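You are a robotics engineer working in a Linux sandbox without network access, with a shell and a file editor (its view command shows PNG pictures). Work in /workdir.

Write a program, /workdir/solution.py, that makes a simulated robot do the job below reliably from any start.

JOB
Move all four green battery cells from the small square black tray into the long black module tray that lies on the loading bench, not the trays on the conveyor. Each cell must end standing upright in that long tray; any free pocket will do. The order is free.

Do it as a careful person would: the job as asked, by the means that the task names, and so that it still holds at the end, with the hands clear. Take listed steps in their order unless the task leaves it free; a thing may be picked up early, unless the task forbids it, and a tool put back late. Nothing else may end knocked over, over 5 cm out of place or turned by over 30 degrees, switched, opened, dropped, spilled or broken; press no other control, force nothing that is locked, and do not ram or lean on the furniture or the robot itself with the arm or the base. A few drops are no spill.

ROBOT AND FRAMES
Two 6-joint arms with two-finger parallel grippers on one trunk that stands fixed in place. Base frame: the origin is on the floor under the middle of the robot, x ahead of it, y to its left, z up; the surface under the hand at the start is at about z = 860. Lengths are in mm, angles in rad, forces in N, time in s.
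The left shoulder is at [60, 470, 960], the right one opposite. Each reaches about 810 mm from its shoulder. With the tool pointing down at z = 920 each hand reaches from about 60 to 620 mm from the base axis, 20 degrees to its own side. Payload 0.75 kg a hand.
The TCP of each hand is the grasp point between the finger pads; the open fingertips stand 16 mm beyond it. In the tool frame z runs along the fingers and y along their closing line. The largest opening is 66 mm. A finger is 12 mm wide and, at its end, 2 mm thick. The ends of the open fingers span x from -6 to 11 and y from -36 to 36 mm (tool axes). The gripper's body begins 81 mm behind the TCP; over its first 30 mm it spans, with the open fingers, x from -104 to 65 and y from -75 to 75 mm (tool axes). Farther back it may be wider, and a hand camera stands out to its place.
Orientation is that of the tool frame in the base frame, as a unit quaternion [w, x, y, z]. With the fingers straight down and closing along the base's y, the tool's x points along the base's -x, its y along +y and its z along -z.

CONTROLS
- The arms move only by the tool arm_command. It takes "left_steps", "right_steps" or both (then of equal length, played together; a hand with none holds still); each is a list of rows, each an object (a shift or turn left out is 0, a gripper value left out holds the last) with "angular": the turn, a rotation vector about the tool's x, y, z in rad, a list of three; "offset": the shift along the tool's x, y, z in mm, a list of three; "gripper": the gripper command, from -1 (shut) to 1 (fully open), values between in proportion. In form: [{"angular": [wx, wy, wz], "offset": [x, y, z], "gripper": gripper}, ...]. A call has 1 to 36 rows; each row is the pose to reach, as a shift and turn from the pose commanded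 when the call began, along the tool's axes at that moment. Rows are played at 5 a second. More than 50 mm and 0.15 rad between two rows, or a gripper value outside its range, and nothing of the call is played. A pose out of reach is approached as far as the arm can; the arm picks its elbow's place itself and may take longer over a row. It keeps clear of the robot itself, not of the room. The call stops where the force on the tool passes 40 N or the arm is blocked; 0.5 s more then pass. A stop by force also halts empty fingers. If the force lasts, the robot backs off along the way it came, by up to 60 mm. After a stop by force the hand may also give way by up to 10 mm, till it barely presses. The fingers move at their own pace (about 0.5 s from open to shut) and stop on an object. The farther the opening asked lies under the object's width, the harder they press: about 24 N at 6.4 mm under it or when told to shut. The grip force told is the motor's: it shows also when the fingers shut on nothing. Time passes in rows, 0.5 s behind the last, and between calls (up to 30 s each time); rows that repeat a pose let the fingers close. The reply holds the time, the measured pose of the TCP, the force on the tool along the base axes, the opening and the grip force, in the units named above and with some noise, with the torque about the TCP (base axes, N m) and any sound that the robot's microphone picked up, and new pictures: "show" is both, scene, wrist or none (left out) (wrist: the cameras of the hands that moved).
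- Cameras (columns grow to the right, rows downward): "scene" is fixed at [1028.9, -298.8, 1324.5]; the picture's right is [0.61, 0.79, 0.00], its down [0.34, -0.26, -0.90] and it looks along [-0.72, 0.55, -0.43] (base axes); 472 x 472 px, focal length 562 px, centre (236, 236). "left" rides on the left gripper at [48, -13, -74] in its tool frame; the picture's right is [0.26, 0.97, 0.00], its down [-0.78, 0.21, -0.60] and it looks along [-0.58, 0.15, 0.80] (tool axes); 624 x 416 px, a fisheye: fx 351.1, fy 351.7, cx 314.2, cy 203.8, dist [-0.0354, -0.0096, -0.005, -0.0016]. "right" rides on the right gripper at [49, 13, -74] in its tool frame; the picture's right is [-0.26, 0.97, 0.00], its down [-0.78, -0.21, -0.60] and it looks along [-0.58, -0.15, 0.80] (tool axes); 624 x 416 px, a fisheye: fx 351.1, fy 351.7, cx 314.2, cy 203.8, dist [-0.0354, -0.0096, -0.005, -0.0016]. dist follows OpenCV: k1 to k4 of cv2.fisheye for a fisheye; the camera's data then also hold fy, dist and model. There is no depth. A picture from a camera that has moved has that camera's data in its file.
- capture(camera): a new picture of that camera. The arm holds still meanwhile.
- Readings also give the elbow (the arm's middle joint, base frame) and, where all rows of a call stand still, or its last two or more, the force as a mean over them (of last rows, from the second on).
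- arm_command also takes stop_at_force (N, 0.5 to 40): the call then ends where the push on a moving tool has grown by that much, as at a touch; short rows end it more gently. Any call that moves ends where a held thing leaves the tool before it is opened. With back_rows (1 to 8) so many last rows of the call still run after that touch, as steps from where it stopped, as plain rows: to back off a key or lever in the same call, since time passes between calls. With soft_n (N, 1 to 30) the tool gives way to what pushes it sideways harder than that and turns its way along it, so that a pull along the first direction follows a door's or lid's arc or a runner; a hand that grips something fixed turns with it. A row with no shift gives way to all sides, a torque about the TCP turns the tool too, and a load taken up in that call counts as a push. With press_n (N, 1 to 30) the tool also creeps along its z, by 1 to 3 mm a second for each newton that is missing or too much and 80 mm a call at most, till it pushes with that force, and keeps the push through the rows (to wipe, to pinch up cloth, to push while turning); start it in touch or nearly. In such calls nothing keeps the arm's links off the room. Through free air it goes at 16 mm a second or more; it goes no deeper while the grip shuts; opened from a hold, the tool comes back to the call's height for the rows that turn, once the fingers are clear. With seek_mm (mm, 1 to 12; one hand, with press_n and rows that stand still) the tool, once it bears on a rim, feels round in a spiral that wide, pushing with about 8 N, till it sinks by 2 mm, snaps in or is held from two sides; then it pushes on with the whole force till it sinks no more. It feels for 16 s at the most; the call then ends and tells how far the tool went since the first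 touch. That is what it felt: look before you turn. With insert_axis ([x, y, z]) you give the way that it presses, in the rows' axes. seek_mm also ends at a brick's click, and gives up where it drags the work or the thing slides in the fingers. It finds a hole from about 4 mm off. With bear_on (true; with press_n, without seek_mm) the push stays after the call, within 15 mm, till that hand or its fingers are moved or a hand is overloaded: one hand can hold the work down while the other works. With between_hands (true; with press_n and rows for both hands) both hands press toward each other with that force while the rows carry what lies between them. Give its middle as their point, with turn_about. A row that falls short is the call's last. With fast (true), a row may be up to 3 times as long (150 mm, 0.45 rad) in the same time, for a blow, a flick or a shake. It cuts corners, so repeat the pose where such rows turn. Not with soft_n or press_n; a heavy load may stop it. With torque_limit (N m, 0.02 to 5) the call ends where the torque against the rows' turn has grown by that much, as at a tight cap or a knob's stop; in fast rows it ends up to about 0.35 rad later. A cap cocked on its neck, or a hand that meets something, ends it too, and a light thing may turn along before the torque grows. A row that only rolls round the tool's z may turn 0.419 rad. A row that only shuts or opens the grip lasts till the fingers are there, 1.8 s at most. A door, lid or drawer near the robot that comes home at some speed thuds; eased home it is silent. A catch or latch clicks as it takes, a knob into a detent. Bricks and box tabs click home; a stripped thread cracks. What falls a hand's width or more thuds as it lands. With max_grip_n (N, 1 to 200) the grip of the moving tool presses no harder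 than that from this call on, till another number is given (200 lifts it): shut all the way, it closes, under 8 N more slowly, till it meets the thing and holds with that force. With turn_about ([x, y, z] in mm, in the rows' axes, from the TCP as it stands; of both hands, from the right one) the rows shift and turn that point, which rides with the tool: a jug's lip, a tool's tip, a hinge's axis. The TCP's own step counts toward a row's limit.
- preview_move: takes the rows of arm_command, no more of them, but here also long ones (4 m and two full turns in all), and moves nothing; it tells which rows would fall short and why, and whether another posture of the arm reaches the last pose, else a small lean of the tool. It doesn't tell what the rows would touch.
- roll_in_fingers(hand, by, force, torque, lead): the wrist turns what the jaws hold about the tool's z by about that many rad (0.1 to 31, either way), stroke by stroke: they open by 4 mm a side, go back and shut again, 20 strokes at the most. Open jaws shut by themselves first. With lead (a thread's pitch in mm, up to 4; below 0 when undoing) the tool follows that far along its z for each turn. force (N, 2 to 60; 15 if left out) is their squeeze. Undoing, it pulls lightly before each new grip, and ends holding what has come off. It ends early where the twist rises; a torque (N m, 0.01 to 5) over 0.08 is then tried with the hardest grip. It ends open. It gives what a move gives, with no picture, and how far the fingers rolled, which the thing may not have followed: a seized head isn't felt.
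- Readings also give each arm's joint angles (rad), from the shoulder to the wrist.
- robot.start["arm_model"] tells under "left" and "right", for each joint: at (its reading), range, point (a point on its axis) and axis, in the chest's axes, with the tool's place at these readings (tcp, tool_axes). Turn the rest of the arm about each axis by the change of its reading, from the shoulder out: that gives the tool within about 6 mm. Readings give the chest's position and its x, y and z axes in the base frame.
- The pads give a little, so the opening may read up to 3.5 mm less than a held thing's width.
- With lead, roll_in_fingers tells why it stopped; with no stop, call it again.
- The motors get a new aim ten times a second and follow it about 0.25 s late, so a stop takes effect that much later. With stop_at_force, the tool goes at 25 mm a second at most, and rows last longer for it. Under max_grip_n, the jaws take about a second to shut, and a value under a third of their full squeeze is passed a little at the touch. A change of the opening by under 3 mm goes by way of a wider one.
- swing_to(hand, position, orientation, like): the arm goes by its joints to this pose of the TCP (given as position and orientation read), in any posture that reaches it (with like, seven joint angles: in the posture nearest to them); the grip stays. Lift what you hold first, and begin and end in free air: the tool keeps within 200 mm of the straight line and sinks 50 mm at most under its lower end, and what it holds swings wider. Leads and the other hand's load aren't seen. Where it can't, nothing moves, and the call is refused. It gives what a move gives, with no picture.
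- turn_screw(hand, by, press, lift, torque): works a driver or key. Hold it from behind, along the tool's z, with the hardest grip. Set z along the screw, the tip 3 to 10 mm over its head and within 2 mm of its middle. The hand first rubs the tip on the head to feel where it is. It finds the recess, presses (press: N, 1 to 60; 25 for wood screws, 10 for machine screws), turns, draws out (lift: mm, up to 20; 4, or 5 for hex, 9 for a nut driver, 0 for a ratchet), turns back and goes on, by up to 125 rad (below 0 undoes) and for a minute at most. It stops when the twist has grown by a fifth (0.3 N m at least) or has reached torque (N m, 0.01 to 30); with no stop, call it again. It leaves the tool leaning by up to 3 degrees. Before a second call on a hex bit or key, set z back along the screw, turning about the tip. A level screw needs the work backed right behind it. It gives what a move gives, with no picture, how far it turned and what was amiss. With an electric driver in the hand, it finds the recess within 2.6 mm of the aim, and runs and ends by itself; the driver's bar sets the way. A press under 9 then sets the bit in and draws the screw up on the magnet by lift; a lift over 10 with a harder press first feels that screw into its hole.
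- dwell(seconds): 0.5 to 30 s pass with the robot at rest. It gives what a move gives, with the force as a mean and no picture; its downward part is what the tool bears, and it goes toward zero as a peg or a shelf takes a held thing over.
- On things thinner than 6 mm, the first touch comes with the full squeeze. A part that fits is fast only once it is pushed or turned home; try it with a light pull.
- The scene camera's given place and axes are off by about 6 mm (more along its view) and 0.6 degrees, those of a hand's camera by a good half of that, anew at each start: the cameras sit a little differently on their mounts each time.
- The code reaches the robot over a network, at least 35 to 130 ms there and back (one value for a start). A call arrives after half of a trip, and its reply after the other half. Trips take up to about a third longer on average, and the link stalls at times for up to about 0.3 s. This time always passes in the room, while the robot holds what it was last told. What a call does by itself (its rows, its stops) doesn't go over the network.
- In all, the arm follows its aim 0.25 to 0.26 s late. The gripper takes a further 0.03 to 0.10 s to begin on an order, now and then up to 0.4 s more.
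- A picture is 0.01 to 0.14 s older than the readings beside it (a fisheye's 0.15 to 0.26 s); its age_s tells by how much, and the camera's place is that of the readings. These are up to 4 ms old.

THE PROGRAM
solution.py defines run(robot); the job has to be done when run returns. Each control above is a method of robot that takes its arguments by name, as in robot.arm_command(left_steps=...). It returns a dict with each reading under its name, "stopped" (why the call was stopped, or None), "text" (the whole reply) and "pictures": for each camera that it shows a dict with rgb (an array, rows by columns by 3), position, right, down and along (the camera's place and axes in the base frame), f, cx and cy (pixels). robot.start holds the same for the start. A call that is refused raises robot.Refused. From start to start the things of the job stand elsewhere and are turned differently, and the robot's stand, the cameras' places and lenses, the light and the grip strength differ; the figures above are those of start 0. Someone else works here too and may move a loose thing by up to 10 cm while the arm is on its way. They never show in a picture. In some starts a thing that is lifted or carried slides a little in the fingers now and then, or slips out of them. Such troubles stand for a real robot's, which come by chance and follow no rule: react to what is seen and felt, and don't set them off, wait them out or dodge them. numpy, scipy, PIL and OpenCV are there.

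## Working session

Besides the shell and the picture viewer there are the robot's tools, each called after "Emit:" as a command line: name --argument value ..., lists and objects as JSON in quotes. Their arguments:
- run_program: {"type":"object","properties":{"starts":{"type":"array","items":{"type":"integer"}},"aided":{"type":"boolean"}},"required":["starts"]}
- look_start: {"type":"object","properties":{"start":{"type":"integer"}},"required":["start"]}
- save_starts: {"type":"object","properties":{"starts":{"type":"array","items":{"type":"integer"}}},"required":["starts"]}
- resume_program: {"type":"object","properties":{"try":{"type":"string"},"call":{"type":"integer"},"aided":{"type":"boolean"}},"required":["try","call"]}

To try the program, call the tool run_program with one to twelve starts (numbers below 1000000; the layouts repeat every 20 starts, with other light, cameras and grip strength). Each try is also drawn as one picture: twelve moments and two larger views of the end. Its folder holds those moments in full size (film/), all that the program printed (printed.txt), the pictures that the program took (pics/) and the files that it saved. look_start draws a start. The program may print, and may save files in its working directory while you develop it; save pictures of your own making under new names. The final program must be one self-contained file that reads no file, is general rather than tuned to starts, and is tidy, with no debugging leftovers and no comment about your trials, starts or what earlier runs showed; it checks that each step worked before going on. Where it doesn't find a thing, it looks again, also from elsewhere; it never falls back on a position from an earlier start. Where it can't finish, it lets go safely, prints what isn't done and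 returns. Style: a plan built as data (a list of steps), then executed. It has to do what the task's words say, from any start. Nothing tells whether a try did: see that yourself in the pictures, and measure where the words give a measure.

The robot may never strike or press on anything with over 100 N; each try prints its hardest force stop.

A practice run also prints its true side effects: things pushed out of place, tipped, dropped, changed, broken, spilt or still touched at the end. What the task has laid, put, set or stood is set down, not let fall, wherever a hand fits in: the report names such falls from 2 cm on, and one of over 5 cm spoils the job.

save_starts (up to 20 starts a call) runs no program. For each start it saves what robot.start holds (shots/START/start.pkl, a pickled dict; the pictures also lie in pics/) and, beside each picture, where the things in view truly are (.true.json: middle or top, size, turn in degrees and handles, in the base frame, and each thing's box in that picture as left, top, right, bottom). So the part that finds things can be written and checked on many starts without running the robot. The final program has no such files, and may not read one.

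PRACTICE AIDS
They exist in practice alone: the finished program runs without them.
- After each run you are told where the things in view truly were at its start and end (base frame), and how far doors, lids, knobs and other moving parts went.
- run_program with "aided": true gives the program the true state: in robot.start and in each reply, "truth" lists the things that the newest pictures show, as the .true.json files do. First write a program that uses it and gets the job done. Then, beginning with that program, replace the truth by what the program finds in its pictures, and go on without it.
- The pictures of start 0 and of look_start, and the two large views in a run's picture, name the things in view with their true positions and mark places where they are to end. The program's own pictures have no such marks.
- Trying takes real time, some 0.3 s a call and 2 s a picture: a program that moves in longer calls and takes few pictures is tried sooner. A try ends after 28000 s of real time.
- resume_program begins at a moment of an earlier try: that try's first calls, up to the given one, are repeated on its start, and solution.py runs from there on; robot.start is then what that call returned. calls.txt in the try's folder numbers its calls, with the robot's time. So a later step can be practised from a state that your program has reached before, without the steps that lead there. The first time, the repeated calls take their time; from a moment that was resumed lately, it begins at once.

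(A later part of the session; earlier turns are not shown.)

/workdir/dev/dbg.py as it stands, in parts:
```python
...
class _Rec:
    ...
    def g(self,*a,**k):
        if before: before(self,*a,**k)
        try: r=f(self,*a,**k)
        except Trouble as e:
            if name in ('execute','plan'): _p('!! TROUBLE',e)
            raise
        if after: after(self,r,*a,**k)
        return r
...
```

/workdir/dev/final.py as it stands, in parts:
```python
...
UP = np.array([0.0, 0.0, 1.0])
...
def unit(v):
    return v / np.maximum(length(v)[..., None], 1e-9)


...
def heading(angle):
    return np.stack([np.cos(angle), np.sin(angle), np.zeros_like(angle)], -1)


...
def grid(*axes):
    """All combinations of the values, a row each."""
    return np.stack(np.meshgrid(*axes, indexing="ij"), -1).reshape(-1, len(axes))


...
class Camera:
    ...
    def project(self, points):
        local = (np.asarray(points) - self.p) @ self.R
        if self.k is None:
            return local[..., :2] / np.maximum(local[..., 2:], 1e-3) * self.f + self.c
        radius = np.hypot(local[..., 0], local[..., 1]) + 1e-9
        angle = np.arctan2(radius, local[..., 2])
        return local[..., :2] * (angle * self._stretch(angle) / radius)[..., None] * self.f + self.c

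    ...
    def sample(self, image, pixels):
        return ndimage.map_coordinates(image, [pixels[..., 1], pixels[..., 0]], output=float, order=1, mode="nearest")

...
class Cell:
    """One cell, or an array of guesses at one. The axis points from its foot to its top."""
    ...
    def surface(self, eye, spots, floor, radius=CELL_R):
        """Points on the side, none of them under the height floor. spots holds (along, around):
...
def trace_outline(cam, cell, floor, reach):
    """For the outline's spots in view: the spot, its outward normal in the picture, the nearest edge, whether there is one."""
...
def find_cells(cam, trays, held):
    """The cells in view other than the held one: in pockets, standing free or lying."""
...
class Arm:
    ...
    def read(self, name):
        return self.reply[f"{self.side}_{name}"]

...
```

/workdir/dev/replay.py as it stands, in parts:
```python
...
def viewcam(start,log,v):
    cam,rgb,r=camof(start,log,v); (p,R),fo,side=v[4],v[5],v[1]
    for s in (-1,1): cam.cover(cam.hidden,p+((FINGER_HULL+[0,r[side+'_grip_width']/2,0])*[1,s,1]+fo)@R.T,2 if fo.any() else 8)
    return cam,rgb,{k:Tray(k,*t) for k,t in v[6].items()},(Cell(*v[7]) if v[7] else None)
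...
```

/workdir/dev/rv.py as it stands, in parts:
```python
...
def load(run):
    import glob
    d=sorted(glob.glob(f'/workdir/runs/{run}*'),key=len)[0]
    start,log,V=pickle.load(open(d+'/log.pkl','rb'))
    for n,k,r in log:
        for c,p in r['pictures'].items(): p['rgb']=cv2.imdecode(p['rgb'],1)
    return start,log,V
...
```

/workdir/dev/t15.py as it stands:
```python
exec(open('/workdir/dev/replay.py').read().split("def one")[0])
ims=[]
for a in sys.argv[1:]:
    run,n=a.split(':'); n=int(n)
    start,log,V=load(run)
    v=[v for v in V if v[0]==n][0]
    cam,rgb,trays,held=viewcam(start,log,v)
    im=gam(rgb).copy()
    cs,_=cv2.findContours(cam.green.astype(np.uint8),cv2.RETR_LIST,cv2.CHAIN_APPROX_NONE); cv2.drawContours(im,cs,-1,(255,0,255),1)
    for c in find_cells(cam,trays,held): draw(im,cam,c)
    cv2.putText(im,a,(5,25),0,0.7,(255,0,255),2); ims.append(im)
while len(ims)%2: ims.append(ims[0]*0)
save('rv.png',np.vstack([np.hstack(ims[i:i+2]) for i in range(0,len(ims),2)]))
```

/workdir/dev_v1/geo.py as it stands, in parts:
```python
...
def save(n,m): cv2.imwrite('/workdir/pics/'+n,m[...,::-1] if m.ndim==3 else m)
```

View /workdir/pics/rv.png

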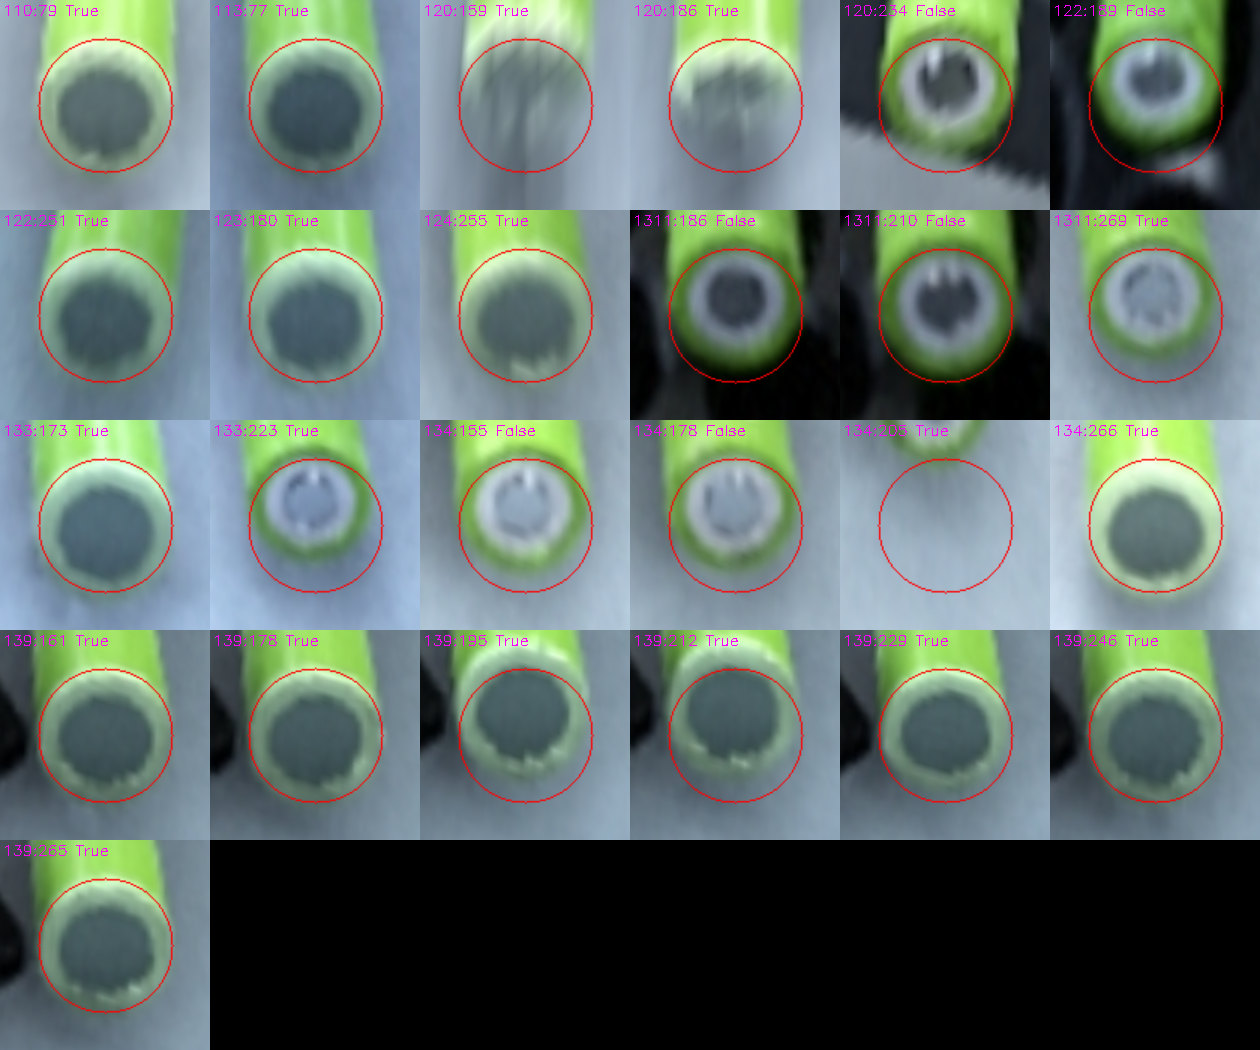

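```bash
cd /workdir/dev && export OMP_NUM_THREADS=1 OPENBLAS_NUM_THREADS=1 && cat > t22.py <<'EOF'
exec(open('/workdir/dev/replay.py').read().split("def one")[0])
import re
L=[('011_start0',79),('011_start3',77)]
for d in [d for a in sys.argv[1:] for d in sorted(glob.glob('/workdir/runs/'+a+'*'))]:
    n=None
    for line in open(d+'/trace.txt'):
        m=re.search(r'look #(\d+)',line)
        if m: n=int(m[1])
        if 'is_top' in line: L.append((d.split('/')[-1],n))
def ring_score(cam,cell):
    across=unit(np.cross(cell.axis,UP)); frame=np.array([across,np.cross(across,cell.axis)])
    half=heading(np.linspace(0.15,-np.pi-0.15,15))[:,:2]@frame
    faces=cell.foot+np.array([a*cell.axis+b*across for a,b in grid(np.arange(-12,24,0.7),[-1,0,1.0])])
    ch=cam.lime/(cam.grey+10)
    def tint(points): return cam.sample(ch,cam.project(points)).mean(-1)
    rim,within,beyond=(tint(faces[:,None]+r*half) for r in (7.8,4.5,11))
    side=tint(cell.surface(cam.p,grid(np.linspace(-0.5,0.7,7),[-0.6,-0.3,0.3,0.6]),0))
    ground=np.median(beyond)
    s=(rim-np.maximum(within,beyond))/(side-ground)
    return s.max(),s.argmax()//3*0.7-12,side,ground
for run,n in L:
    start,log,V=load(run); v=[v for v in V if v[0]==n][0]
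    cam,rgb,trays,held=viewcam(start,log,v)
    cs=[c for c in find_cells(cam,trays,held) if not c.upright]
    if not cs: print(run,n,'none'); continue
    c=cs[0]; c.axis*=np.sign(c.axis@(c.middle-cam.p))
    print(run,n,np.array(ring_score(cam,c)),c.middle,round(c.support,2))
EOF
python3 t22.py 012 013
```

```text
011_start0 79 [ 0.33 -0.1   0.59  0.03] [298.53 374.01 864.49] 0.85
011_start3 77 [ 0.3  -0.1   0.57 -0.05] [ 288.48 -376.33  866.6 ] 0.85
012_start0 159 [ 0.44 16.    0.61  0.29] [422.31 269.53 882.62] 0.71
012_start0 186 [ 0.32 16.7   0.61  0.16] [421.56 269.48 882.31] 0.68
012_start0 234 [1.81 1.3  0.56 0.19] [219.83 541.89 869.9 ] 0.82
012_start2 189 [2.08 1.3  0.65 0.27] [490.9  389.29 893.46] 0.82
012_start2 251 [ 0.28 -0.1   0.61 -0.01] [324.64 590.57 868.98] 0.85
012_start3 180 [ 0.28 -0.1   0.61 -0.05] [ 294.77 -227.29  866.65] 0.85
012_start4 255 [0.21 0.6  0.74 0.04] [ 391.51 -288.04  868.13] 0.85
013_start11 186 [2.15 0.6  0.63 0.24] [ 479.57 -202.87  887.49] 0.62
013_start11 210 [ 2.16 -0.1   0.64  0.27] [ 482.93 -204.01  884.33] 0.57
013_start11 269 [0.92 2.7  0.69 0.05] [ 315.14 -494.19  861.31] 0.8
013_start3 173 [ 0.32 -0.8   0.56 -0.06] [ 292.37 -225.11  871.55] 0.85
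013_start3 223 [ 0.87  3.4   0.63 -0.05] [ 315.54 -498.62  873.41] 0.73
013_start4 155 [1.07 2.   0.64 0.09] [ 386.68 -261.76  868.96] 0.8
013_start4 178 [0.95 2.   0.67 0.08] [ 386.29 -262.37  869.62] 0.8
013_start4 205 [ 0.64  9.7   0.67 -0.08] [ 380.1  -266.69  869.06] 0.58
013_start4 266 [ 0.3  -0.1   0.67  0.04] [ 326.07 -510.32  869.81] 0.85
013_start9 161 [ 0.31 -0.1   0.65  0.02] [ 487.38 -216.01  868.67] 0.86
013_start9 178 [ 0.31 -0.1   0.65  0.02] [ 487.9  -216.31  868.5 ] 0.85
013_start9 195 [0.31 2.7  0.64 0.02] [ 487.17 -218.18  868.9 ] 0.79
013_start9 212 [0.29 2.7  0.66 0.01] [ 487.15 -218.62  868.85] 0.79
013_start9 229 [ 0.3   1.3   0.62 -0.  ] [ 484.35 -221.65  874.21] 0.83
013_start9 246 [ 0.3  -0.1   0.65  0.02] [ 488.88 -217.73  868.72] 0.85
013_start9 265 [ 0.3  -0.1   0.64  0.02] [ 488.85 -217.63  868.64] 0.85
```

```bash
cd /workdir/dev && export OMP_NUM_THREADS=1 OPENBLAS_NUM_THREADS=1 && python3 t15.py 013_start9:329 013_start9:342 013_start11:165 013_start11:193 013_start4:205 013_start11:186; grep -v nudge /workdir/runs/013_start9/trace.txt | cut -c1-200 | sed -n '/#14[0-9]/,/#34[0-9]/p' | head -230
```

```text
(no output)
```

View /workdir/pics/rv.png

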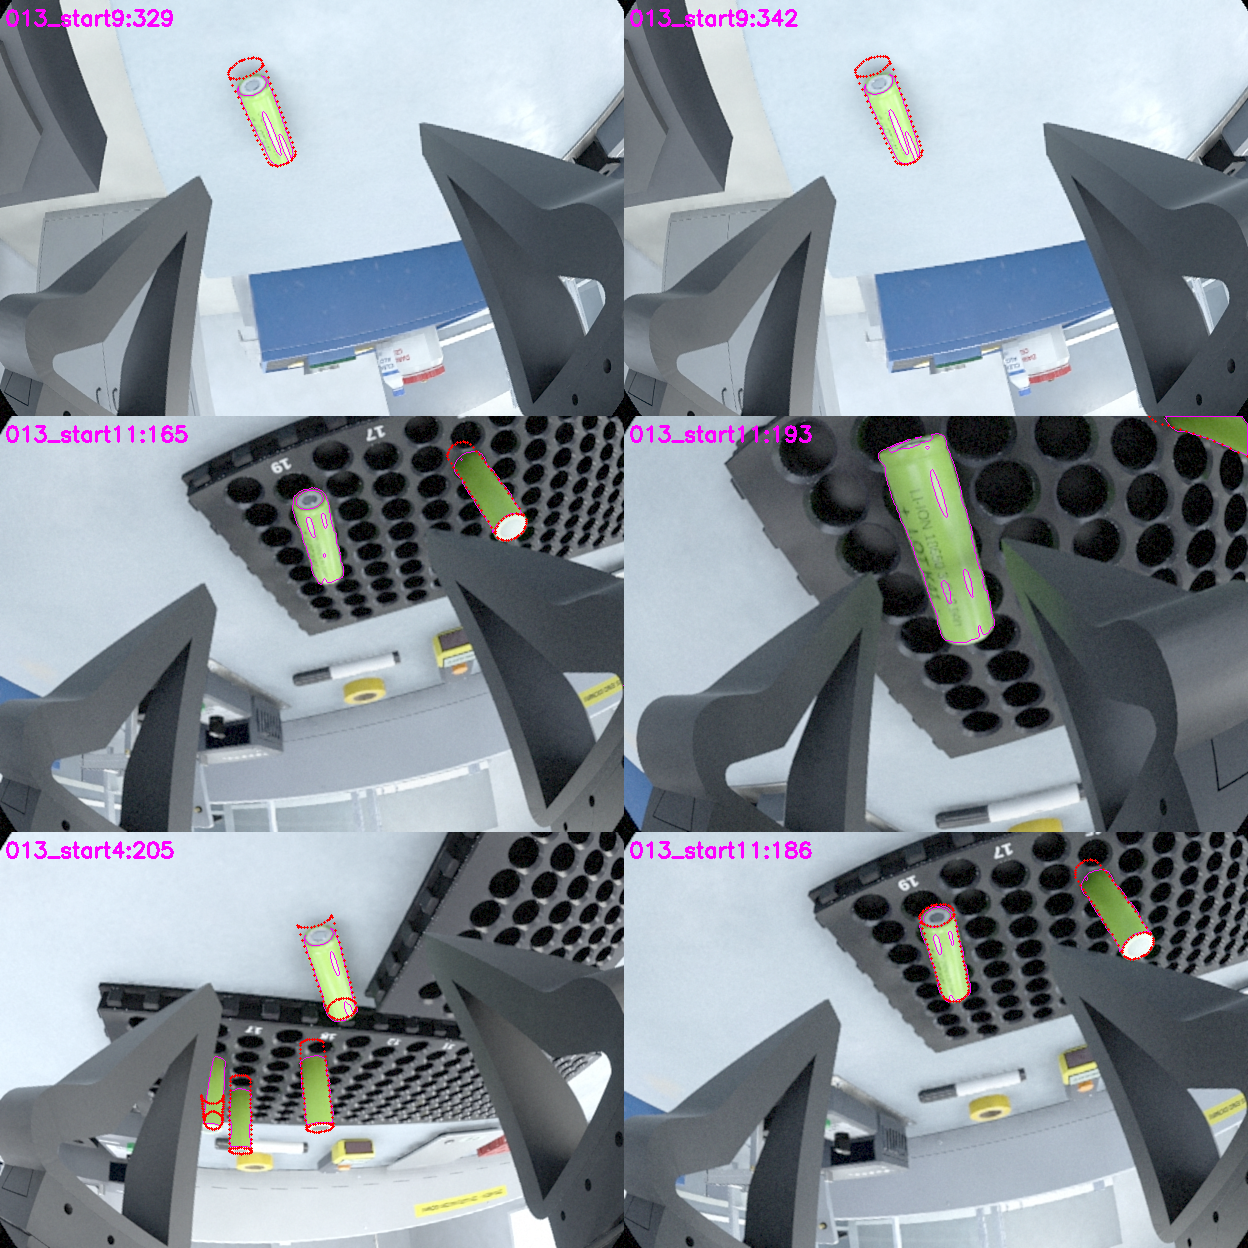

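```bash
cd /workdir/dev && export OMP_NUM_THREADS=1 OPENBLAS_NUM_THREADS=1 && cat > t23.py <<'EOF'
exec(open('/workdir/dev/replay.py').read().split("def one")[0])
_f=fit_cell
def fit_cell(cam,g,floor,slack):
    r=_f(cam,g,floor,slack); print('   fit',g.middle,g.axis,'->',r.middle,r.axis,round(r.support,2)); return r
ims=[]
for a in sys.argv[1:]:
    run,n=a.split(':'); n=int(n)
    start,log,V=load(run)
    v=[v for v in V if v[0]==n][0]
    cam,rgb,trays,held=viewcam(start,log,v); print(a,cam.p,list(trays))
    find_cells(cam,trays,held)
EOF
python3 t23.py 013_start9:329 013_start11:165 013_start11:193 013_start4:205; grep -v nudge /workdir/runs/013_start9/trace.txt | cut -c1-200 | awk '/TEST DROP/{f=1} f' | head -150
```

```text
013_start9:329 [ 306.62 -354.4  1004.66] []
   fit [ 296.22 -457.58  898.5 ] [0. 0. 1.] -> [ 296.33 -460.48  898.5 ] [0. 0. 1.] 0.13
   fit [ 297.35 -464.37  892.5 ] [0. 0. 1.] -> [ 296.41 -459.74  892.48] [0.17 0.05 0.98] 0.44
   fit [ 296.85 -477.13  869.  ] [-0.31  0.95  0.  ] -> [ 294.5  -481.33  859.23] [-0.21  0.98 -0.03] 0.59
   fit [ 298.36 -448.16  912.5 ] [0. 0. 1.] -> [ 297.72 -447.06  912.48] [0.17 0.03 0.99] 0.29
   fit [ 296.52 -449.53  889.  ] [-0.1   0.99  0.  ] -> [ 296.03 -463.18  883.68] [-0.16  0.95  0.28] 0.33
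013_start11:165 [ 335.42 -163.29 1029.75] ['long']
   fit [ 485.67 -203.82  898.5 ] [0. 0. 1.] -> [ 481.33 -203.15  898.5 ] [ 0.   -0.01  1.  ] 0.23
   fit [ 473.01 -201.02  898.5 ] [0. 0. 1.] -> [ 472.93 -201.32  898.51] [ 0.01 -0.01  1.  ] 0.36
   fit [ 481.92 -202.58  892.5 ] [0. 0. 1.] -> [ 484.11 -203.7   892.49] [-0.04 -0.    1.  ] 0.32
   fit [ 506.89 -211.22  869.  ] [-0.98  0.21  0.  ] -> [ 490.52 -205.49  884.14] [-0.96  0.22  0.16] 0.54
   fit [ 455.47 -197.88  912.5 ] [0. 0. 1.] -> [ 455.56 -197.71  912.5 ] [-0.02 -0.    1.  ] 0.49
   fit [ 477.87 -201.49  889.  ] [-0.98  0.21  0.  ] -> [ 482.48 -203.43  885.05] [-0.98  0.22 -0.04] 0.57
   fit [ 469.14 -104.26  898.5 ] [0. 0. 1.] -> [ 468.8  -104.54  898.49] [-0.03 -0.01  1.  ] 0.65
013_start11:193 [ 445.24 -178.2   984.96] ['long']
   fit [ 488.89 -198.34  898.5 ] [0. 0. 1.] -> [ 488.71 -198.14  898.5 ] [0.02 0.02 1.  ] 0.3
   fit [ 493.98 -199.24  898.5 ] [0. 0. 1.] -> [ 494.36 -199.33  898.51] [0.04 0.02 1.  ] 0.28
   fit [ 464.53 -193.32  892.5 ] [0. 0. 1.] -> [ 465.7  -193.63  892.5 ] [0.04 0.01 1.  ] 0.39
   fit [ 485.53 -196.71  869.  ] [-0.98  0.21  0.  ] -> [ 486.51 -198.42  869.8 ] [-0.98  0.19 -0.06] 0.53
   fit [ 460.8  -192.48  912.5 ] [0. 0. 1.] -> [ 462.61 -192.55  912.53] [0.01 0.02 1.  ] 0.38
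   fit [ 474.12 -196.72  889.  ] [-0.98  0.21  0.  ] -> [ 481.74 -196.97  890.07] [-0.98  0.2   0.01] 0.55
   fit [470.92 -99.03 898.5 ] [0. 0. 1.] -> [ 470.81 -100.22  898.5 ] [-0.  0.  1.] 0.67
013_start4:205 [ 249.82 -319.32 1005.51] ['long', 'square']
   fit [ 363.26 -274.02  898.5 ] [0. 0. 1.] -> [ 363.86 -274.06  898.5 ] [-0.01  0.01  1.  ] 0.27
   fit [ 365.7  -273.55  892.5 ] [0. 0. 1.] -> [ 364.32 -273.96  892.39] [-0.08  0.    1.  ] 0.43
   fit [ 376.35 -267.64  869.  ] [0.91 0.41 0.  ] -> [ 380.1  -266.69  869.06] [0.87 0.47 0.17] 0.58
   fit [ 350.57 -279.41  912.5 ] [0. 0. 1.] -> [ 349.79 -280.73  912.39] [-0.09 -0.01  1.  ] 0.37
   fit [ 357.81 -275.21  889.  ] [0.91 0.41 0.  ] -> [ 373.07 -269.38  876.43] [0.87 0.47 0.12] 0.5
   fit [ 469.86 -254.77  898.5 ] [0. 0. 1.] -> [ 465.13 -255.93  898.51] [-0.  0.  1.] 0.68
   fit [ 473.43 -252.24  898.5 ] [0. 0. 1.] -> [ 465.26 -255.89  898.5 ] [-0.  0.  1.] 0.68
   fit [ 488.88 -249.    892.5 ] [0. 0. 1.] -> [ 482.82 -251.51  892.58] [-0.03  0.01  1.  ] 0.44
   fit [ 493.25 -248.11  869.  ] [0.98 0.21 0.  ] -> [ 494.94 -248.61  870.23] [0.97 0.23 0.08] 0.3
   fit [ 451.97 -259.24  912.5 ] [0. 0. 1.] -> [ 464.98 -255.9   912.53] [-0.03 -0.    1.  ] 0.6
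   fit [ 458.9  -256.77  889.  ] [0.98 0.21 0.  ] -> [ 470.62 -254.73  891.47] [0.93 0.25 0.26] 0.36
   fit [ 530.3  -305.82  898.5 ] [0. 0. 1.] -> [ 527.05 -305.6   898.5 ] [-0.02 -0.    1.  ] 0.71
   fit [ 478.15 -329.12  898.5 ] [0. 0. 1.] -> [ 474.47 -329.21  898.5 ] [-0. -0.  1.] 0.68
   fit [ 501.47 -322.72  898.5 ] [0. 0. 1.] -> [ 501.47 -322.72  898.5 ] [0. 0. 1.] 0.0
   fit [ 495.91 -330.36  892.5 ] [0. 0. 1.] -> [ 493.35 -329.27  892.5 ] [-0.04  0.    1.  ] 0.71
   fit [ 584.9  -327.46  869.  ] [1. 0. 0.] -> [ 586.69 -329.68  869.  ] [ 1.   -0.    0.04] 0.53
   fit [ 437.15 -329.55  912.5 ] [0. 0. 1.] -> [ 439.95 -329.06  912.5 ] [ 0. -0.  1.] 0.48
   fit [ 541.17 -330.82  889.  ] [1. 0. 0.] -> [ 540.68 -329.51  888.92] [ 1.   -0.01 -0.01] 0.59
   fit [ 478.15 -329.12  898.5 ] [0. 0. 1.] -> [ 486.54 -329.46  898.5 ] [ 0.   -0.01  1.  ] 0.48
   fit [ 480.33 -322.07  898.5 ] [0. 0. 1.] -> [ 480.33 -322.07  898.5 ] [0. 0. 1.] 0.0
   fit [ 504.31 -329.07  892.5 ] [0. 0. 1.] -> [ 508.   -329.16  892.48] [0.01 0.01 1.  ] 0.48
   fit [ 505.42 -330.28  869.  ] [1. 0. 0.] -> [ 505.41 -329.46  869.  ] [ 1.    0.01 -0.  ] 0.48
   fit [ 437.15 -329.55  912.5 ] [0. 0. 1.] -> [ 437.15 -329.55  912.5 ] [0. 0. 1.] 0.0
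   fit [ 480.32 -328.83  889.  ] [1. 0. 0.] -> [ 480.32 -328.83  889.  ] [1. 0. 0.] 0.0
TEST DROP at [ 538.  -251.6 1001.5] 0.8427462879546691
!! TROUBLE test drop
PLAN
SURVEY
  move #28 r t 46.6 [ 486.6 -275.2 1060. ] err [ 1.9 -0.8 -1.4] rot [-0.3  0.1  0.1] lean 0 F [14.8, 4.9, 0.9]
  look #29 r 64 {'long': [615.0, -70.0], 'square': [362.0, -128.0]} rise -4.3 [5.4 1.6 0.2]
    cells [ 475.1 -211.7  871.2] 0.13/0.76; [420.4 -68.2 898.5] 1.00/0.86;
  move #30 r t 50.4 [ 309.1 -178.1 1060. ] err [1.4 4.3 3. ] rot [ 0.  -0.6 -0.5] lean 0 F [11.2, 13.3, 6.3]
  look #31 r 98 {'long': [610.0, -74.0], 'square': [356.0, -128.0]} rise -5.4 [5.2 1.4 0.2]
    cells [415.3 -69.8 898.5] 1.00/0.85; [291.3 -64.1 898.5] 1.00/0.87; [ 470.  -211.5  868.4] 0.01/0.77;
  move #32 r t 52.6 [ 309.1 -178.1 1060. ] err [0.3 1.8 0.5] rot [ 0.1 -0.3 -0. ] lean 0 F [10.7, 13.8, 4.8]
  look #33 r 101 {'long': [610.0, -74.0], 'square': [355.0, -128.0]} rise -5.6 [5.1 1.5 0.2]
    cells [415.2 -69.8 898.5] 1.00/0.87; [291.1 -64.2 898.5] 1.00/0.83; [ 457.6 -209.6  886. ] 0.01/0.75;
  move #34 r t 55.6 [ 419.1 -216.  1060. ] err [-3.1 -3.1 -1.9] rot [0.1 0.4 0.3] lean 0 F [-14.4, -8.3, -8.8]
  look #35 r 95 {'long': [614.0, -71.0], 'square': [360.0, -127.0]} rise -5.0 [5.3 1.6 0.2]
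    cells [ 473.3 -209.8  870.3] -0.06/0.86; [295.1 -62.5 898.5] 1.00/0.90; [419.  -67.6 898.5] 1.00/0.84;
  move #36 r t 59.0 [ 259.3 -254.1 1060. ] err [1.3 3.6 2. ] rot [ 0.2 -0.4 -0.2] lean 0 F [10.1, 8.9, 6.6]
  look #37 r 60 {'long': [612.0, -76.0], 'square': [358.0, -129.0]} rise -5.5 [5.1 1.6 0.2]
    cells [ 277.5 -187.3  898.5] 1.00/0.79; [418.1 -70.5 898.5] 1.00/0.87;
EXECUTE
FIND [ 277.5 -187.3  898.5]
  move #39 r t 63.2 [ 252.5 -219.7 1020. ] err [ 1.  -0.7  0.8] rot [-0.3  0.3 -0.5] lean 0 F [0.1, -0.4, 6.5]
  look #40 r 80 {'long': [613.0, -80.0], 'square': [358.0, -130.0]} rise -5.4 [5.1 1.6 0.2]
    cells [ 276.8 -187.5  898.5] 1.00/0.77; [295.  -64.7 898.5] 1.00/0.86; [418.7 -72.4 898.5] 1.00/0.82;
GRASP
  move #41 r t 65.6 [ 275.8 -186.3 1000. ] err [ 0.  -1.8  1.5] rot [-0.   0.3  0. ] lean 8 F [0.9, -0.5, 6.7]
  move #42 r t 66.8 [ 275.8 -186.3  959.3] err [-0.4  0.6 -0.5] rot [ 0.1 -0.2 -0.3] lean 8 F [1.6, 0.0, 6.9]
  look #43 r 42 {'square': [360.0, -133.0]} rise -6.5 [4.8 1.6 0.3]
    cells [ 276.7 -187.9  898.5] 1.00/0.88; [421.6 -78.6 898.5] 1.00/0.74; [298.9 -66.3 898.5] 1.00/0.70;
  move #44 r t 69.8 [ 275.7 -186.7  916.3] err [0.7 1.7 0.7] rot [0.1 0.  0.1] lean 8 F [0.7, 1.4, 6.5]
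  look #45 r 17 {'square': [362.0, -135.0]} rise -6.1 [4.7 1.8 0.3]
    cells [ 278.  -188.5  898.6] 1.00/0.86; [300.8 -69.2 898.5] 1.00/0.71; [421.  -83.2 912.5] 1.00/0.73;
  move #46 r t 71.9 [ 276.9 -187.4  904.3] err [ 0.4 -0.8  0.5] rot [-0.3 -0.2  0.2] lean 8 F [-0.3, 1.2, 7.1]
  look #47 r 12 {'square': [363.0, -135.0]} rise -6.1 [4.5 1.8 0.3]
    cells [ 278.8 -188.5  898.5] 1.00/0.83; [300.7 -71.8 898.5] 1.00/0.60; [429.8 -78.1 898.5] 1.00/0.81;
LIFT
  move #49 r t 77.1 [ 277.4 -188.8  928.5] err [ 0.1 -1.3 -2.9] rot [-0.2  0.3  0.2] lean 8 F [0.7, 1.3, -10.4]
  move #50 r t 78.7 [ 277.5 -190.1 1000. ] err [-1.5 -0.4 -1.7] rot [ 0.1 -0.1 -0. ] lean 8 F [2.0, 1.0, -9.1]
  look #51 r 40 {'square': [359.0, -134.0], 'long': [616.0, -88.0]} rise -7.2 [5.1 1.5 0.2] held [-1.   0.1  2.1] [-6.9  0.1] 0.85
CARRY
  move #52 r t 83.2 [ 565.  -301.5 1010. ] err [ 1.9  0.8 -2.1] rot [0.5 0.8 0.4] lean 8 F [-22.7, -5.6, -8.3]
  look #53 r 63 {'long': [622.0, -71.0]} rise -5.9 [5.6 1.7 0.2] held [-1.2 -0.1  2.5] [-7.2  0.1] 0.77
    cells
  move #54 r t 85.6 [ 574.8 -252.7 1000. ] err [-0.2  0.3  1.4] rot [-0.1 -0.2 -0.3] lean 7 F [-25.2, -10.1, -9.0]
  move #55 r t 87.0 [ 574.8 -252.7  953.1] err [ -1.1   0.7 -11.7] rot [-0.6  1.   0.1] lean 7 F [20.4, 8.5, 2.5]
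INSERT
  look #56 r 40 {'long': [622.0, -70.0]} rise -6.0 [5.7 1.6 0.1] held [-1.1  0.4  2.6] [-7.1  0.1] 0.81
    foot [ 0.1  0.3 23.3]
    cells
  move #57 r t 89.3 [ 573.1 -252.4  931.2] err [-0.4  0.8 -4.6] rot [-0.2  0.6 -0.1] lean 7 F [26.0, 11.0, 0.6]
  look #58 r 30 {'long': [623.0, -71.0]} rise -6.3 [5.7 1.6 0.1] held [-0.9  0.3  2.2] [-7.1  0.2] 0.82
    foot [-1.   1.1  8.5]
  look #73 r 23 {'long': [626.0, -72.0]} rise -6.4 [5.6 1.7 0.2] held [-1.7  0.   2.3] [-6.5  0.4] 0.76
    foot [  0.4   0.5 -14.2]
RELEASE
  move #75 r t 114.9 [ 573.  -252.9 1000. ] err [-2.2 -1.4  2.4] rot [ 0.  -0.1 -0.1] lean 8 F [-23.5, -9.0, -7.2]
  move #76 r t 116.0 [ 541.7 -267.8 1010. ] err [ 2.6  0.7 -5. ] rot [ 0.1 -0.  -0.2] lean 0 F [18.7, 7.4, 1.1]
  look #77 r 55 {'long': [616.0, -70.0]} rise -5.1 [5.5 1.5 0.2]
    cells [ 573.6 -253.5  898.5] 1.00/0.76;
FIND [419.  -67.6 898.5]
  move #79 r t 121.6 [ 391.8  -98.1 1020. ] err [-0.4  1.8  3.4] rot [-0.3 -0.9  0.3] lean 0 F [-13.5, -16.8, -8.9]
  look #80 r 109 {'long': [609.0, -71.0], 'square': [355.0, -129.0]} rise -5.0 [5.1 1.5 0.2]
    cells [ 470.7 -211.   867.6] -0.07/0.89; [413.4 -69.5 898.5] 1.00/0.83; [ 565.5 -254.4  898.5] 1.00/0.90;
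GRASP
  move #81 r t 124.6 [ 412.1  -68.6 1000. ] err [ 0.2  0.3 -1.5] rot [-0.2  0.7 -0.2] lean 16 F [16.8, 16.8, 3.5]
  move #82 r t 125.8 [412.1 -68.6 959.3] err [0.7 1.3 5.7] rot [ 0.6 -0.3 -0.1] lean 16 F [2.3, 1.7, 7.1]
  look #83 r 43 {'long': [610.0, -82.0]} rise -7.7 [5.5 1.5 0. ]
    cells [414.5 -70.5 898.5] 1.00/0.85; [ 463.9 -214.4  868.5] -0.03/0.85;
  move #84 r t 128.9 [413.1 -69.7 916.3] err [-1.  -1.7  1.5] rot [ 0.  -0.2 -0.1] lean 16 F [1.4, 2.5, 5.8]
  look #85 r 15 {'square': [354.0, -127.0]} rise -7.5 [5.4 1.4 0.1]
    cells [416.4 -71.1 898.5] 1.00/0.81;
  move #86 r t 131.1 [415.  -70.3 904.3] err [-1.   0.1 -0.3] rot [-0.3  0.5 -0.2] lean 16 F [-11.9, -11.0, 1.1]
  look #87 r 11 {'square': [354.0, -126.0]} rise -7.4 [5.3 1.4 0.1]
    cells [416.4 -70.7 898.4] 1.00/0.87;
LIFT
  move #89 r t 135.9 [416.1 -69.2 929.7] err [-0.1  0.  -6.6] rot [-0.6  0.6  0.3] lean 16 F [0.9, 0.9, -10.3]
  move #90 r t 137.7 [ 416.   -69.2 1000. ] err [1.3 1.3 1.1] rot [ 0.4 -0.2 -0.1] lean 15 F [0.6, 0.8, -9.6]
  look #91 r 63 {'long': [609.0, -78.0]} rise -7.4 [5.4 1.6 0.1] held [2.1 0.3 1.9] [-14.1   0.7] 0.82
CARRY
  move #92 r t 141.3 [ 539.9 -215.9 1010. ] err [-1.1 -1.   5.5] rot [ 0.7 -0.1  0.5] lean 8 F [-20.4, -8.8, -7.2]
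  look #93 r 64 {'long': [617.0, -71.0]} rise -6.3 [5.4 1.9 0.1] held [2.2 0.1 2.1] [-14.3   0.6] 0.81
    cells [ 571.6 -253.3  898.5] 1.00/0.78;
  move #94 r t 143.6 [ 545.  -176.7 1000. ] err [ 0.9 -1.8  0.9] rot [-0.4  0.1 -0.4] lean 14 F [3.8, 1.8, 5.8]
  move #95 r t 145.1 [ 545.  -176.7  953.4] err [ 0.3  1.6 -3.1] rot [-0.1 -0.1  0.2] lean 14 F [4.8, 2.4, 4.8]
INSERT
  look #96 r 50 {'long': [619.0, -73.0]} rise -7.3 [5.6 1.6 0. ] held [2.3 0.3 1.9] [-14.1   0.5] 0.81
    foot [ 1.8  1.  30.4]
    cells [ 568.2 -254.3  898.5] 1.00/0.85;
  move #97 r t 147.6 [ 544.5 -176.8  931.2] err [-1.1  2.4  1.2] rot [ 0.3 -0.4  0.2] lean 14 F [3.3, 1.8, 5.5]
  look #98 r 39 {'long': [620.0, -74.0]} rise -7.5 [5.6 1.7 0. ] held [2.4 0.2 1.8] [-14.3   0.6] 0.83
    foot [-0.1  3.  10.6]
  look #110 r 22 {'long': [622.0, -75.0]} rise -7.8 [5.6 1.6 0. ] held [1.9 0.2 1.9] [-13.9   0.7] 0.79
    foot [ -0.1  -0.1 -14.4]
RELEASE
  move #112 r t 169.3 [ 542.4 -177.  1000. ] err [  0.6  -0.4 -10. ] rot [-0.4  1.   0. ] lean 15 F [-10.4, -6.5, -6.7]
  move #113 r t 170.5 [ 513.3 -198.1 1010. ] err [ 0.4 -0.1 -0.4] rot [ 0.1 -0.2 -0.3] lean 0 F [-22.6, -13.6, -9.0]
  look #114 r 58 {'long': [613.0, -69.0]} rise -4.8 [5.1 1.4 0. ]
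    cells [ 475.5 -209.8  869.8] -0.10/0.83; [ 571.8 -252.5  898.5] 1.00/0.82; [ 542.5 -178.5  898.5] 1.00/0.82;
FIND [291.3 -64.1 898.5]
  move #116 r t 176.4 [ 271.1  -99.7 1020. ] err [ 0.   2.2 -4.2] rot [-0.4 -0.7 -0. ] lean 0 F [11.1, 16.5, 4.4]
  look #117 r 71 {'long': [605.0, -77.0], 'square': [351.0, -132.0]} rise -4.9 [4.9 1.4 0. ]
    cells [286.9 -67.6 898.5] 1.00/0.82; [ 446.7 -209.3  885.1] -0.14/0.67; [ 531.8 -184.9  898.5] 1.00/0.73; [ 562.2 -260.6  898.5] 1.00/0.80;
GRASP
  move #118 r t 180.2 [ 285.2  -67.4 1000. ] err [ 0.2 -2.   1.5] rot [-0.3  0.3 -0.3] lean 24 F [10.4, 15.0, 2.1]
  move #119 r t 181.4 [285.2 -67.4 959.2] err [-1.2 -0.2  3.8] rot [0.4 0.  0. ] lean 24 F [0.9, 0.0, 7.0]
  look #120 r 24 {'square': [351.0, -139.0]} rise -7.6 [ 5.   1.7 -0. ]
    cells [290.7 -71.1 898.5] 1.00/0.78;
  move #121 r t 184.3 [289.  -70.9 916.2] err [1.4 0.6 2. ] rot [0.4 0.  0.2] lean 24 F [-0.6, 1.9, 6.8]
  look #122 r 24 {'square': [352.0, -140.0]} rise -8.4 [4.8 1.7 0.1]
    cells [293.6 -71.  898.5] 1.00/0.82;
  move #123 r t 186.6 [291.9 -70.9 904.2] err [ 1.3 -1.   0. ] rot [-0.2 -0.3 -0.3] lean 24 F [2.3, 0.5, 6.4]
  look #124 r 17 {'square': [353.0, -140.0]} rise -8.3 [4.8 1.7 0.1]
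    cells [294.3 -70.8 898.4] 1.00/0.77;
LIFT
  move #126 r t 191.5 [292.  -71.  928.3] err [-0.6 -1.9 -6.2] rot [-0.4  0.7 -0.3] lean 24 F [0.5, 2.0, -10.9]
  move #127 r t 193.3 [ 291.4  -72.9 1000. ] err [ 0.3 -0.5  1.7] rot [ 0.   0.  -0.1] lean 23 F [1.8, 0.7, -9.7]
  look #128 r 45 {'long': [608.0, -95.0], 'square': [350.0, -138.0]} rise -8.6 [ 5.4  1.7 -0.2] held [0.2 0.1 1.8] [-21.2  -0.4] 0.81
CARRY
  move #129 r t 198.9 [ 613.5 -322.7 1010. ] err [-2.4 -0.2 -2.9] rot [1.1 0.6 0. ] lean 16 F [-23.4, -4.3, -7.5]
  look #130 r 57 {'long': [625.0, -71.0]} rise -7.1 [ 5.8  1.7 -0.3] held [0.4 0.3 1.5] [-21.1  -0.3] 0.82
    cells
  move #131 r t 201.4 [ 638.5 -256.1 1000. ] err [-0.   1.2 -0.3] rot [-0.2  0.3 -0.4] lean 22 F [-24.9, -7.9, -6.8]
  move #132 r t 202.8 [ 638.5 -256.1  952.2] err [ 0.1 -0.5 -8.2] rot [-0.4  0.6  0. ] lean 22 F [30.8, 11.2, 2.2]
INSERT
  look #133 r 36 {'long': [626.0, -70.0]} rise -7.8 [ 6.1  1.5 -0.4] held [0.6 0.2 1.5] [-21.2  -0.2] 0.83
    foot [ 2.1 -2.3 26.4]
    cells
  move #134 r t 205.1 [ 635.6 -255.8  930.3] err [ 0.5 -0.4 -1.8] rot [0.2 0.1 0.2] lean 22 F [28.3, 8.9, 0.5]
  look #135 r 29 {'long': [627.0, -71.0]} rise -8.0 [ 6.1  1.5 -0.4] held [0.7 0.2 1.6] [-21.3  -0.1] 0.85
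    foot [-0.1  0.3 11. ]
  look #151 r 14 {'long': [630.0, -71.0]} rise -8.4 [ 5.8  1.6 -0.3] held [-0.3  0.1  2.1] [-20.7   0.7] 0.69
    foot [  1.2  -0.6 -14.5]
RELEASE
  move #153 r t 232.3 [ 634.2 -256.5 1000. ] err [-1.6  0.  -2.1] rot [0.  0.3 0.2] lean 23 F [-15.9, -7.1, -6.9]
  move #154 r t 233.8 [ 581.1 -278.7 1010. ] err [0.  1.2 3.5] rot [ 0.5 -0.5 -0.4] lean 8 F [11.6, 4.2, -3.5]
  look #155 r 71 {'long': [618.0, -70.0]} rise -6.5 [ 5.6  1.3 -0.3]
    cells [ 635.8 -256.3  898.5] 1.00/0.82; [ 546.2 -179.2  898.5] 1.00/0.86; [ 574.  -253.8  898.5] 1.00/0.73;
FIND [ 475.1 -211.7  871.2]
  move #157 r t 238.5 [ 440.4 -233.3 1020. ] err [ 3.6 -0.1  0.2] rot [-0.3 -0.5  0.1] lean 0 F [16.4, 9.9, 2.6]
  look #158 r 100 {'long': [615.0, -70.0], 'square': [361.0, -129.0]} rise -5.5 [ 5.3  1.5 -0.3]
    cells [ 477.7 -210.6  868.9] -0.05/0.86; [ 542.9 -179.   898.5] 1.00/0.76; [ 570.9 -253.4  898.5] 1.00/0.85; [ 631.5 -256.6  898.5] 1.00/0.87;
GRASP
LYING_GRIP
  move #159 r t 241.9 [ 431.7 -269.7 1000. ] err [-0.8  1.7  2.3] rot [0.4 0.1 0.2] lean 20 F [15.8, 6.4, 2.3]
  move #160 r t 243.3 [ 431.7 -269.7  953.9] err [-0.5 -0.4  3.1] rot [ 0.3 -0.1 -0.1] lean 20 F [0.4, 0.1, 6.1]
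  look #161 r 44 {'long': [634.0, -85.0], 'square': [376.0, -127.0]} rise -10.6 [4.2 3.7 0.3]
    cells [ 487.4 -216.   868.7] -0.02/0.86; [ 552.4 -190.5  898.5] 1.00/0.71;
   is_top True
  move #163 r t 247.8 [ 430.9 -270.5 1000. ] err [-0.9 -2.9 -5.2] rot [-0.2  0.3 -0.2] lean 18 F [2.7, 0.0, -9.3]
  move #165 r t 257.8 [ 486.4 -219.4 1000. ] err [1.8 1.3 3.1] rot [-0.2 -0.4 -0.2] lean 0 F [-19.6, -12.9, -8.3]
```

```bash
cd /workdir/dev && export OMP_NUM_THREADS=1 OPENBLAS_NUM_THREADS=1 && cat > t24.py <<'EOF'
exec(open('/workdir/dev/replay.py').read().split("def one")[0])
ims=[]
for run,n,m,ax in [('013_start11',165,[482.48,-203.43,885.05],[-0.98,0.22,0]),('013_start11',193,[481.74,-196.97,890.07],[-0.98,0.2,0]),('013_start9',329,[294.5,-481.33,850],[-0.21,0.98,0]),('013_start4',205,[386.1,-263.69,869.06],[0.87,0.47,0])]:
    start,log,V=load(run)
    v=[v for v in V if v[0]==n][0]
    cam,rgb,trays,held=viewcam(start,log,v)
    for sg in (1,-1):
        c=fit_cell(cam,Cell(np.array(m),sg*unit(np.array(ax))),0,[10,10,10,0.15])
        print(run,n,c.middle,c.axis,c.support)
        u=cam.project(c.middle); k=3 if n==193 else 4; h=330//k
        M=np.array([[k,0,330-k*u[0]],[0,k,330-k*u[1]]])
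        im=cv2.warpAffine(rgb,M,(660,660),flags=cv2.INTER_CUBIC)
        spots,normals,edges,found=trace_outline(cam,c,0,3)
        for q in cam.project(c.surface(cam.p,spots,0)): cv2.circle(im,tuple(np.rint(M@[*q,1]).astype(int).tolist()),2,(255,0,0),-1)
        for q in edges[found]: cv2.circle(im,tuple(np.rint(M@[*q,1]).astype(int).tolist()),2,(0,0,255),-1)
        ims.append(im[:,130:530])
save('rv.png',np.vstack([np.hstack(ims[i:i+4]) for i in range(0,len(ims),4)]))
EOF
python3 t24.py
```

```text
013_start11 165 [ 487.53 -205.17  880.2 ] [-0.98  0.2  -0.07] 0.5555555555555556
013_start11 165 [ 474.97 -201.73  891.42] [ 0.98 -0.21 -0.01] 0.8181818181818182
013_start11 193 [ 483.22 -197.33  889.6 ] [-0.98  0.2   0.05] 0.8636363636363636
013_start11 193 [ 483.22 -197.33  889.6 ] [ 0.98 -0.2  -0.05] 0.8484848484848485
013_start9 329 [ 293.63 -482.22  855.44] [-0.2   0.98  0.02] 0.5454545454545454
013_start9 329 [ 293.65 -482.35  855.42] [ 0.2  -0.98 -0.02] 0.5606060606060606
013_start4 205 [ 385.72 -263.72  869.15] [0.88 0.47 0.02] 0.7575757575757576
013_start4 205 [ 401.55 -257.81  855.11] [-0.86 -0.49 -0.12] 0.5949367088607594
```

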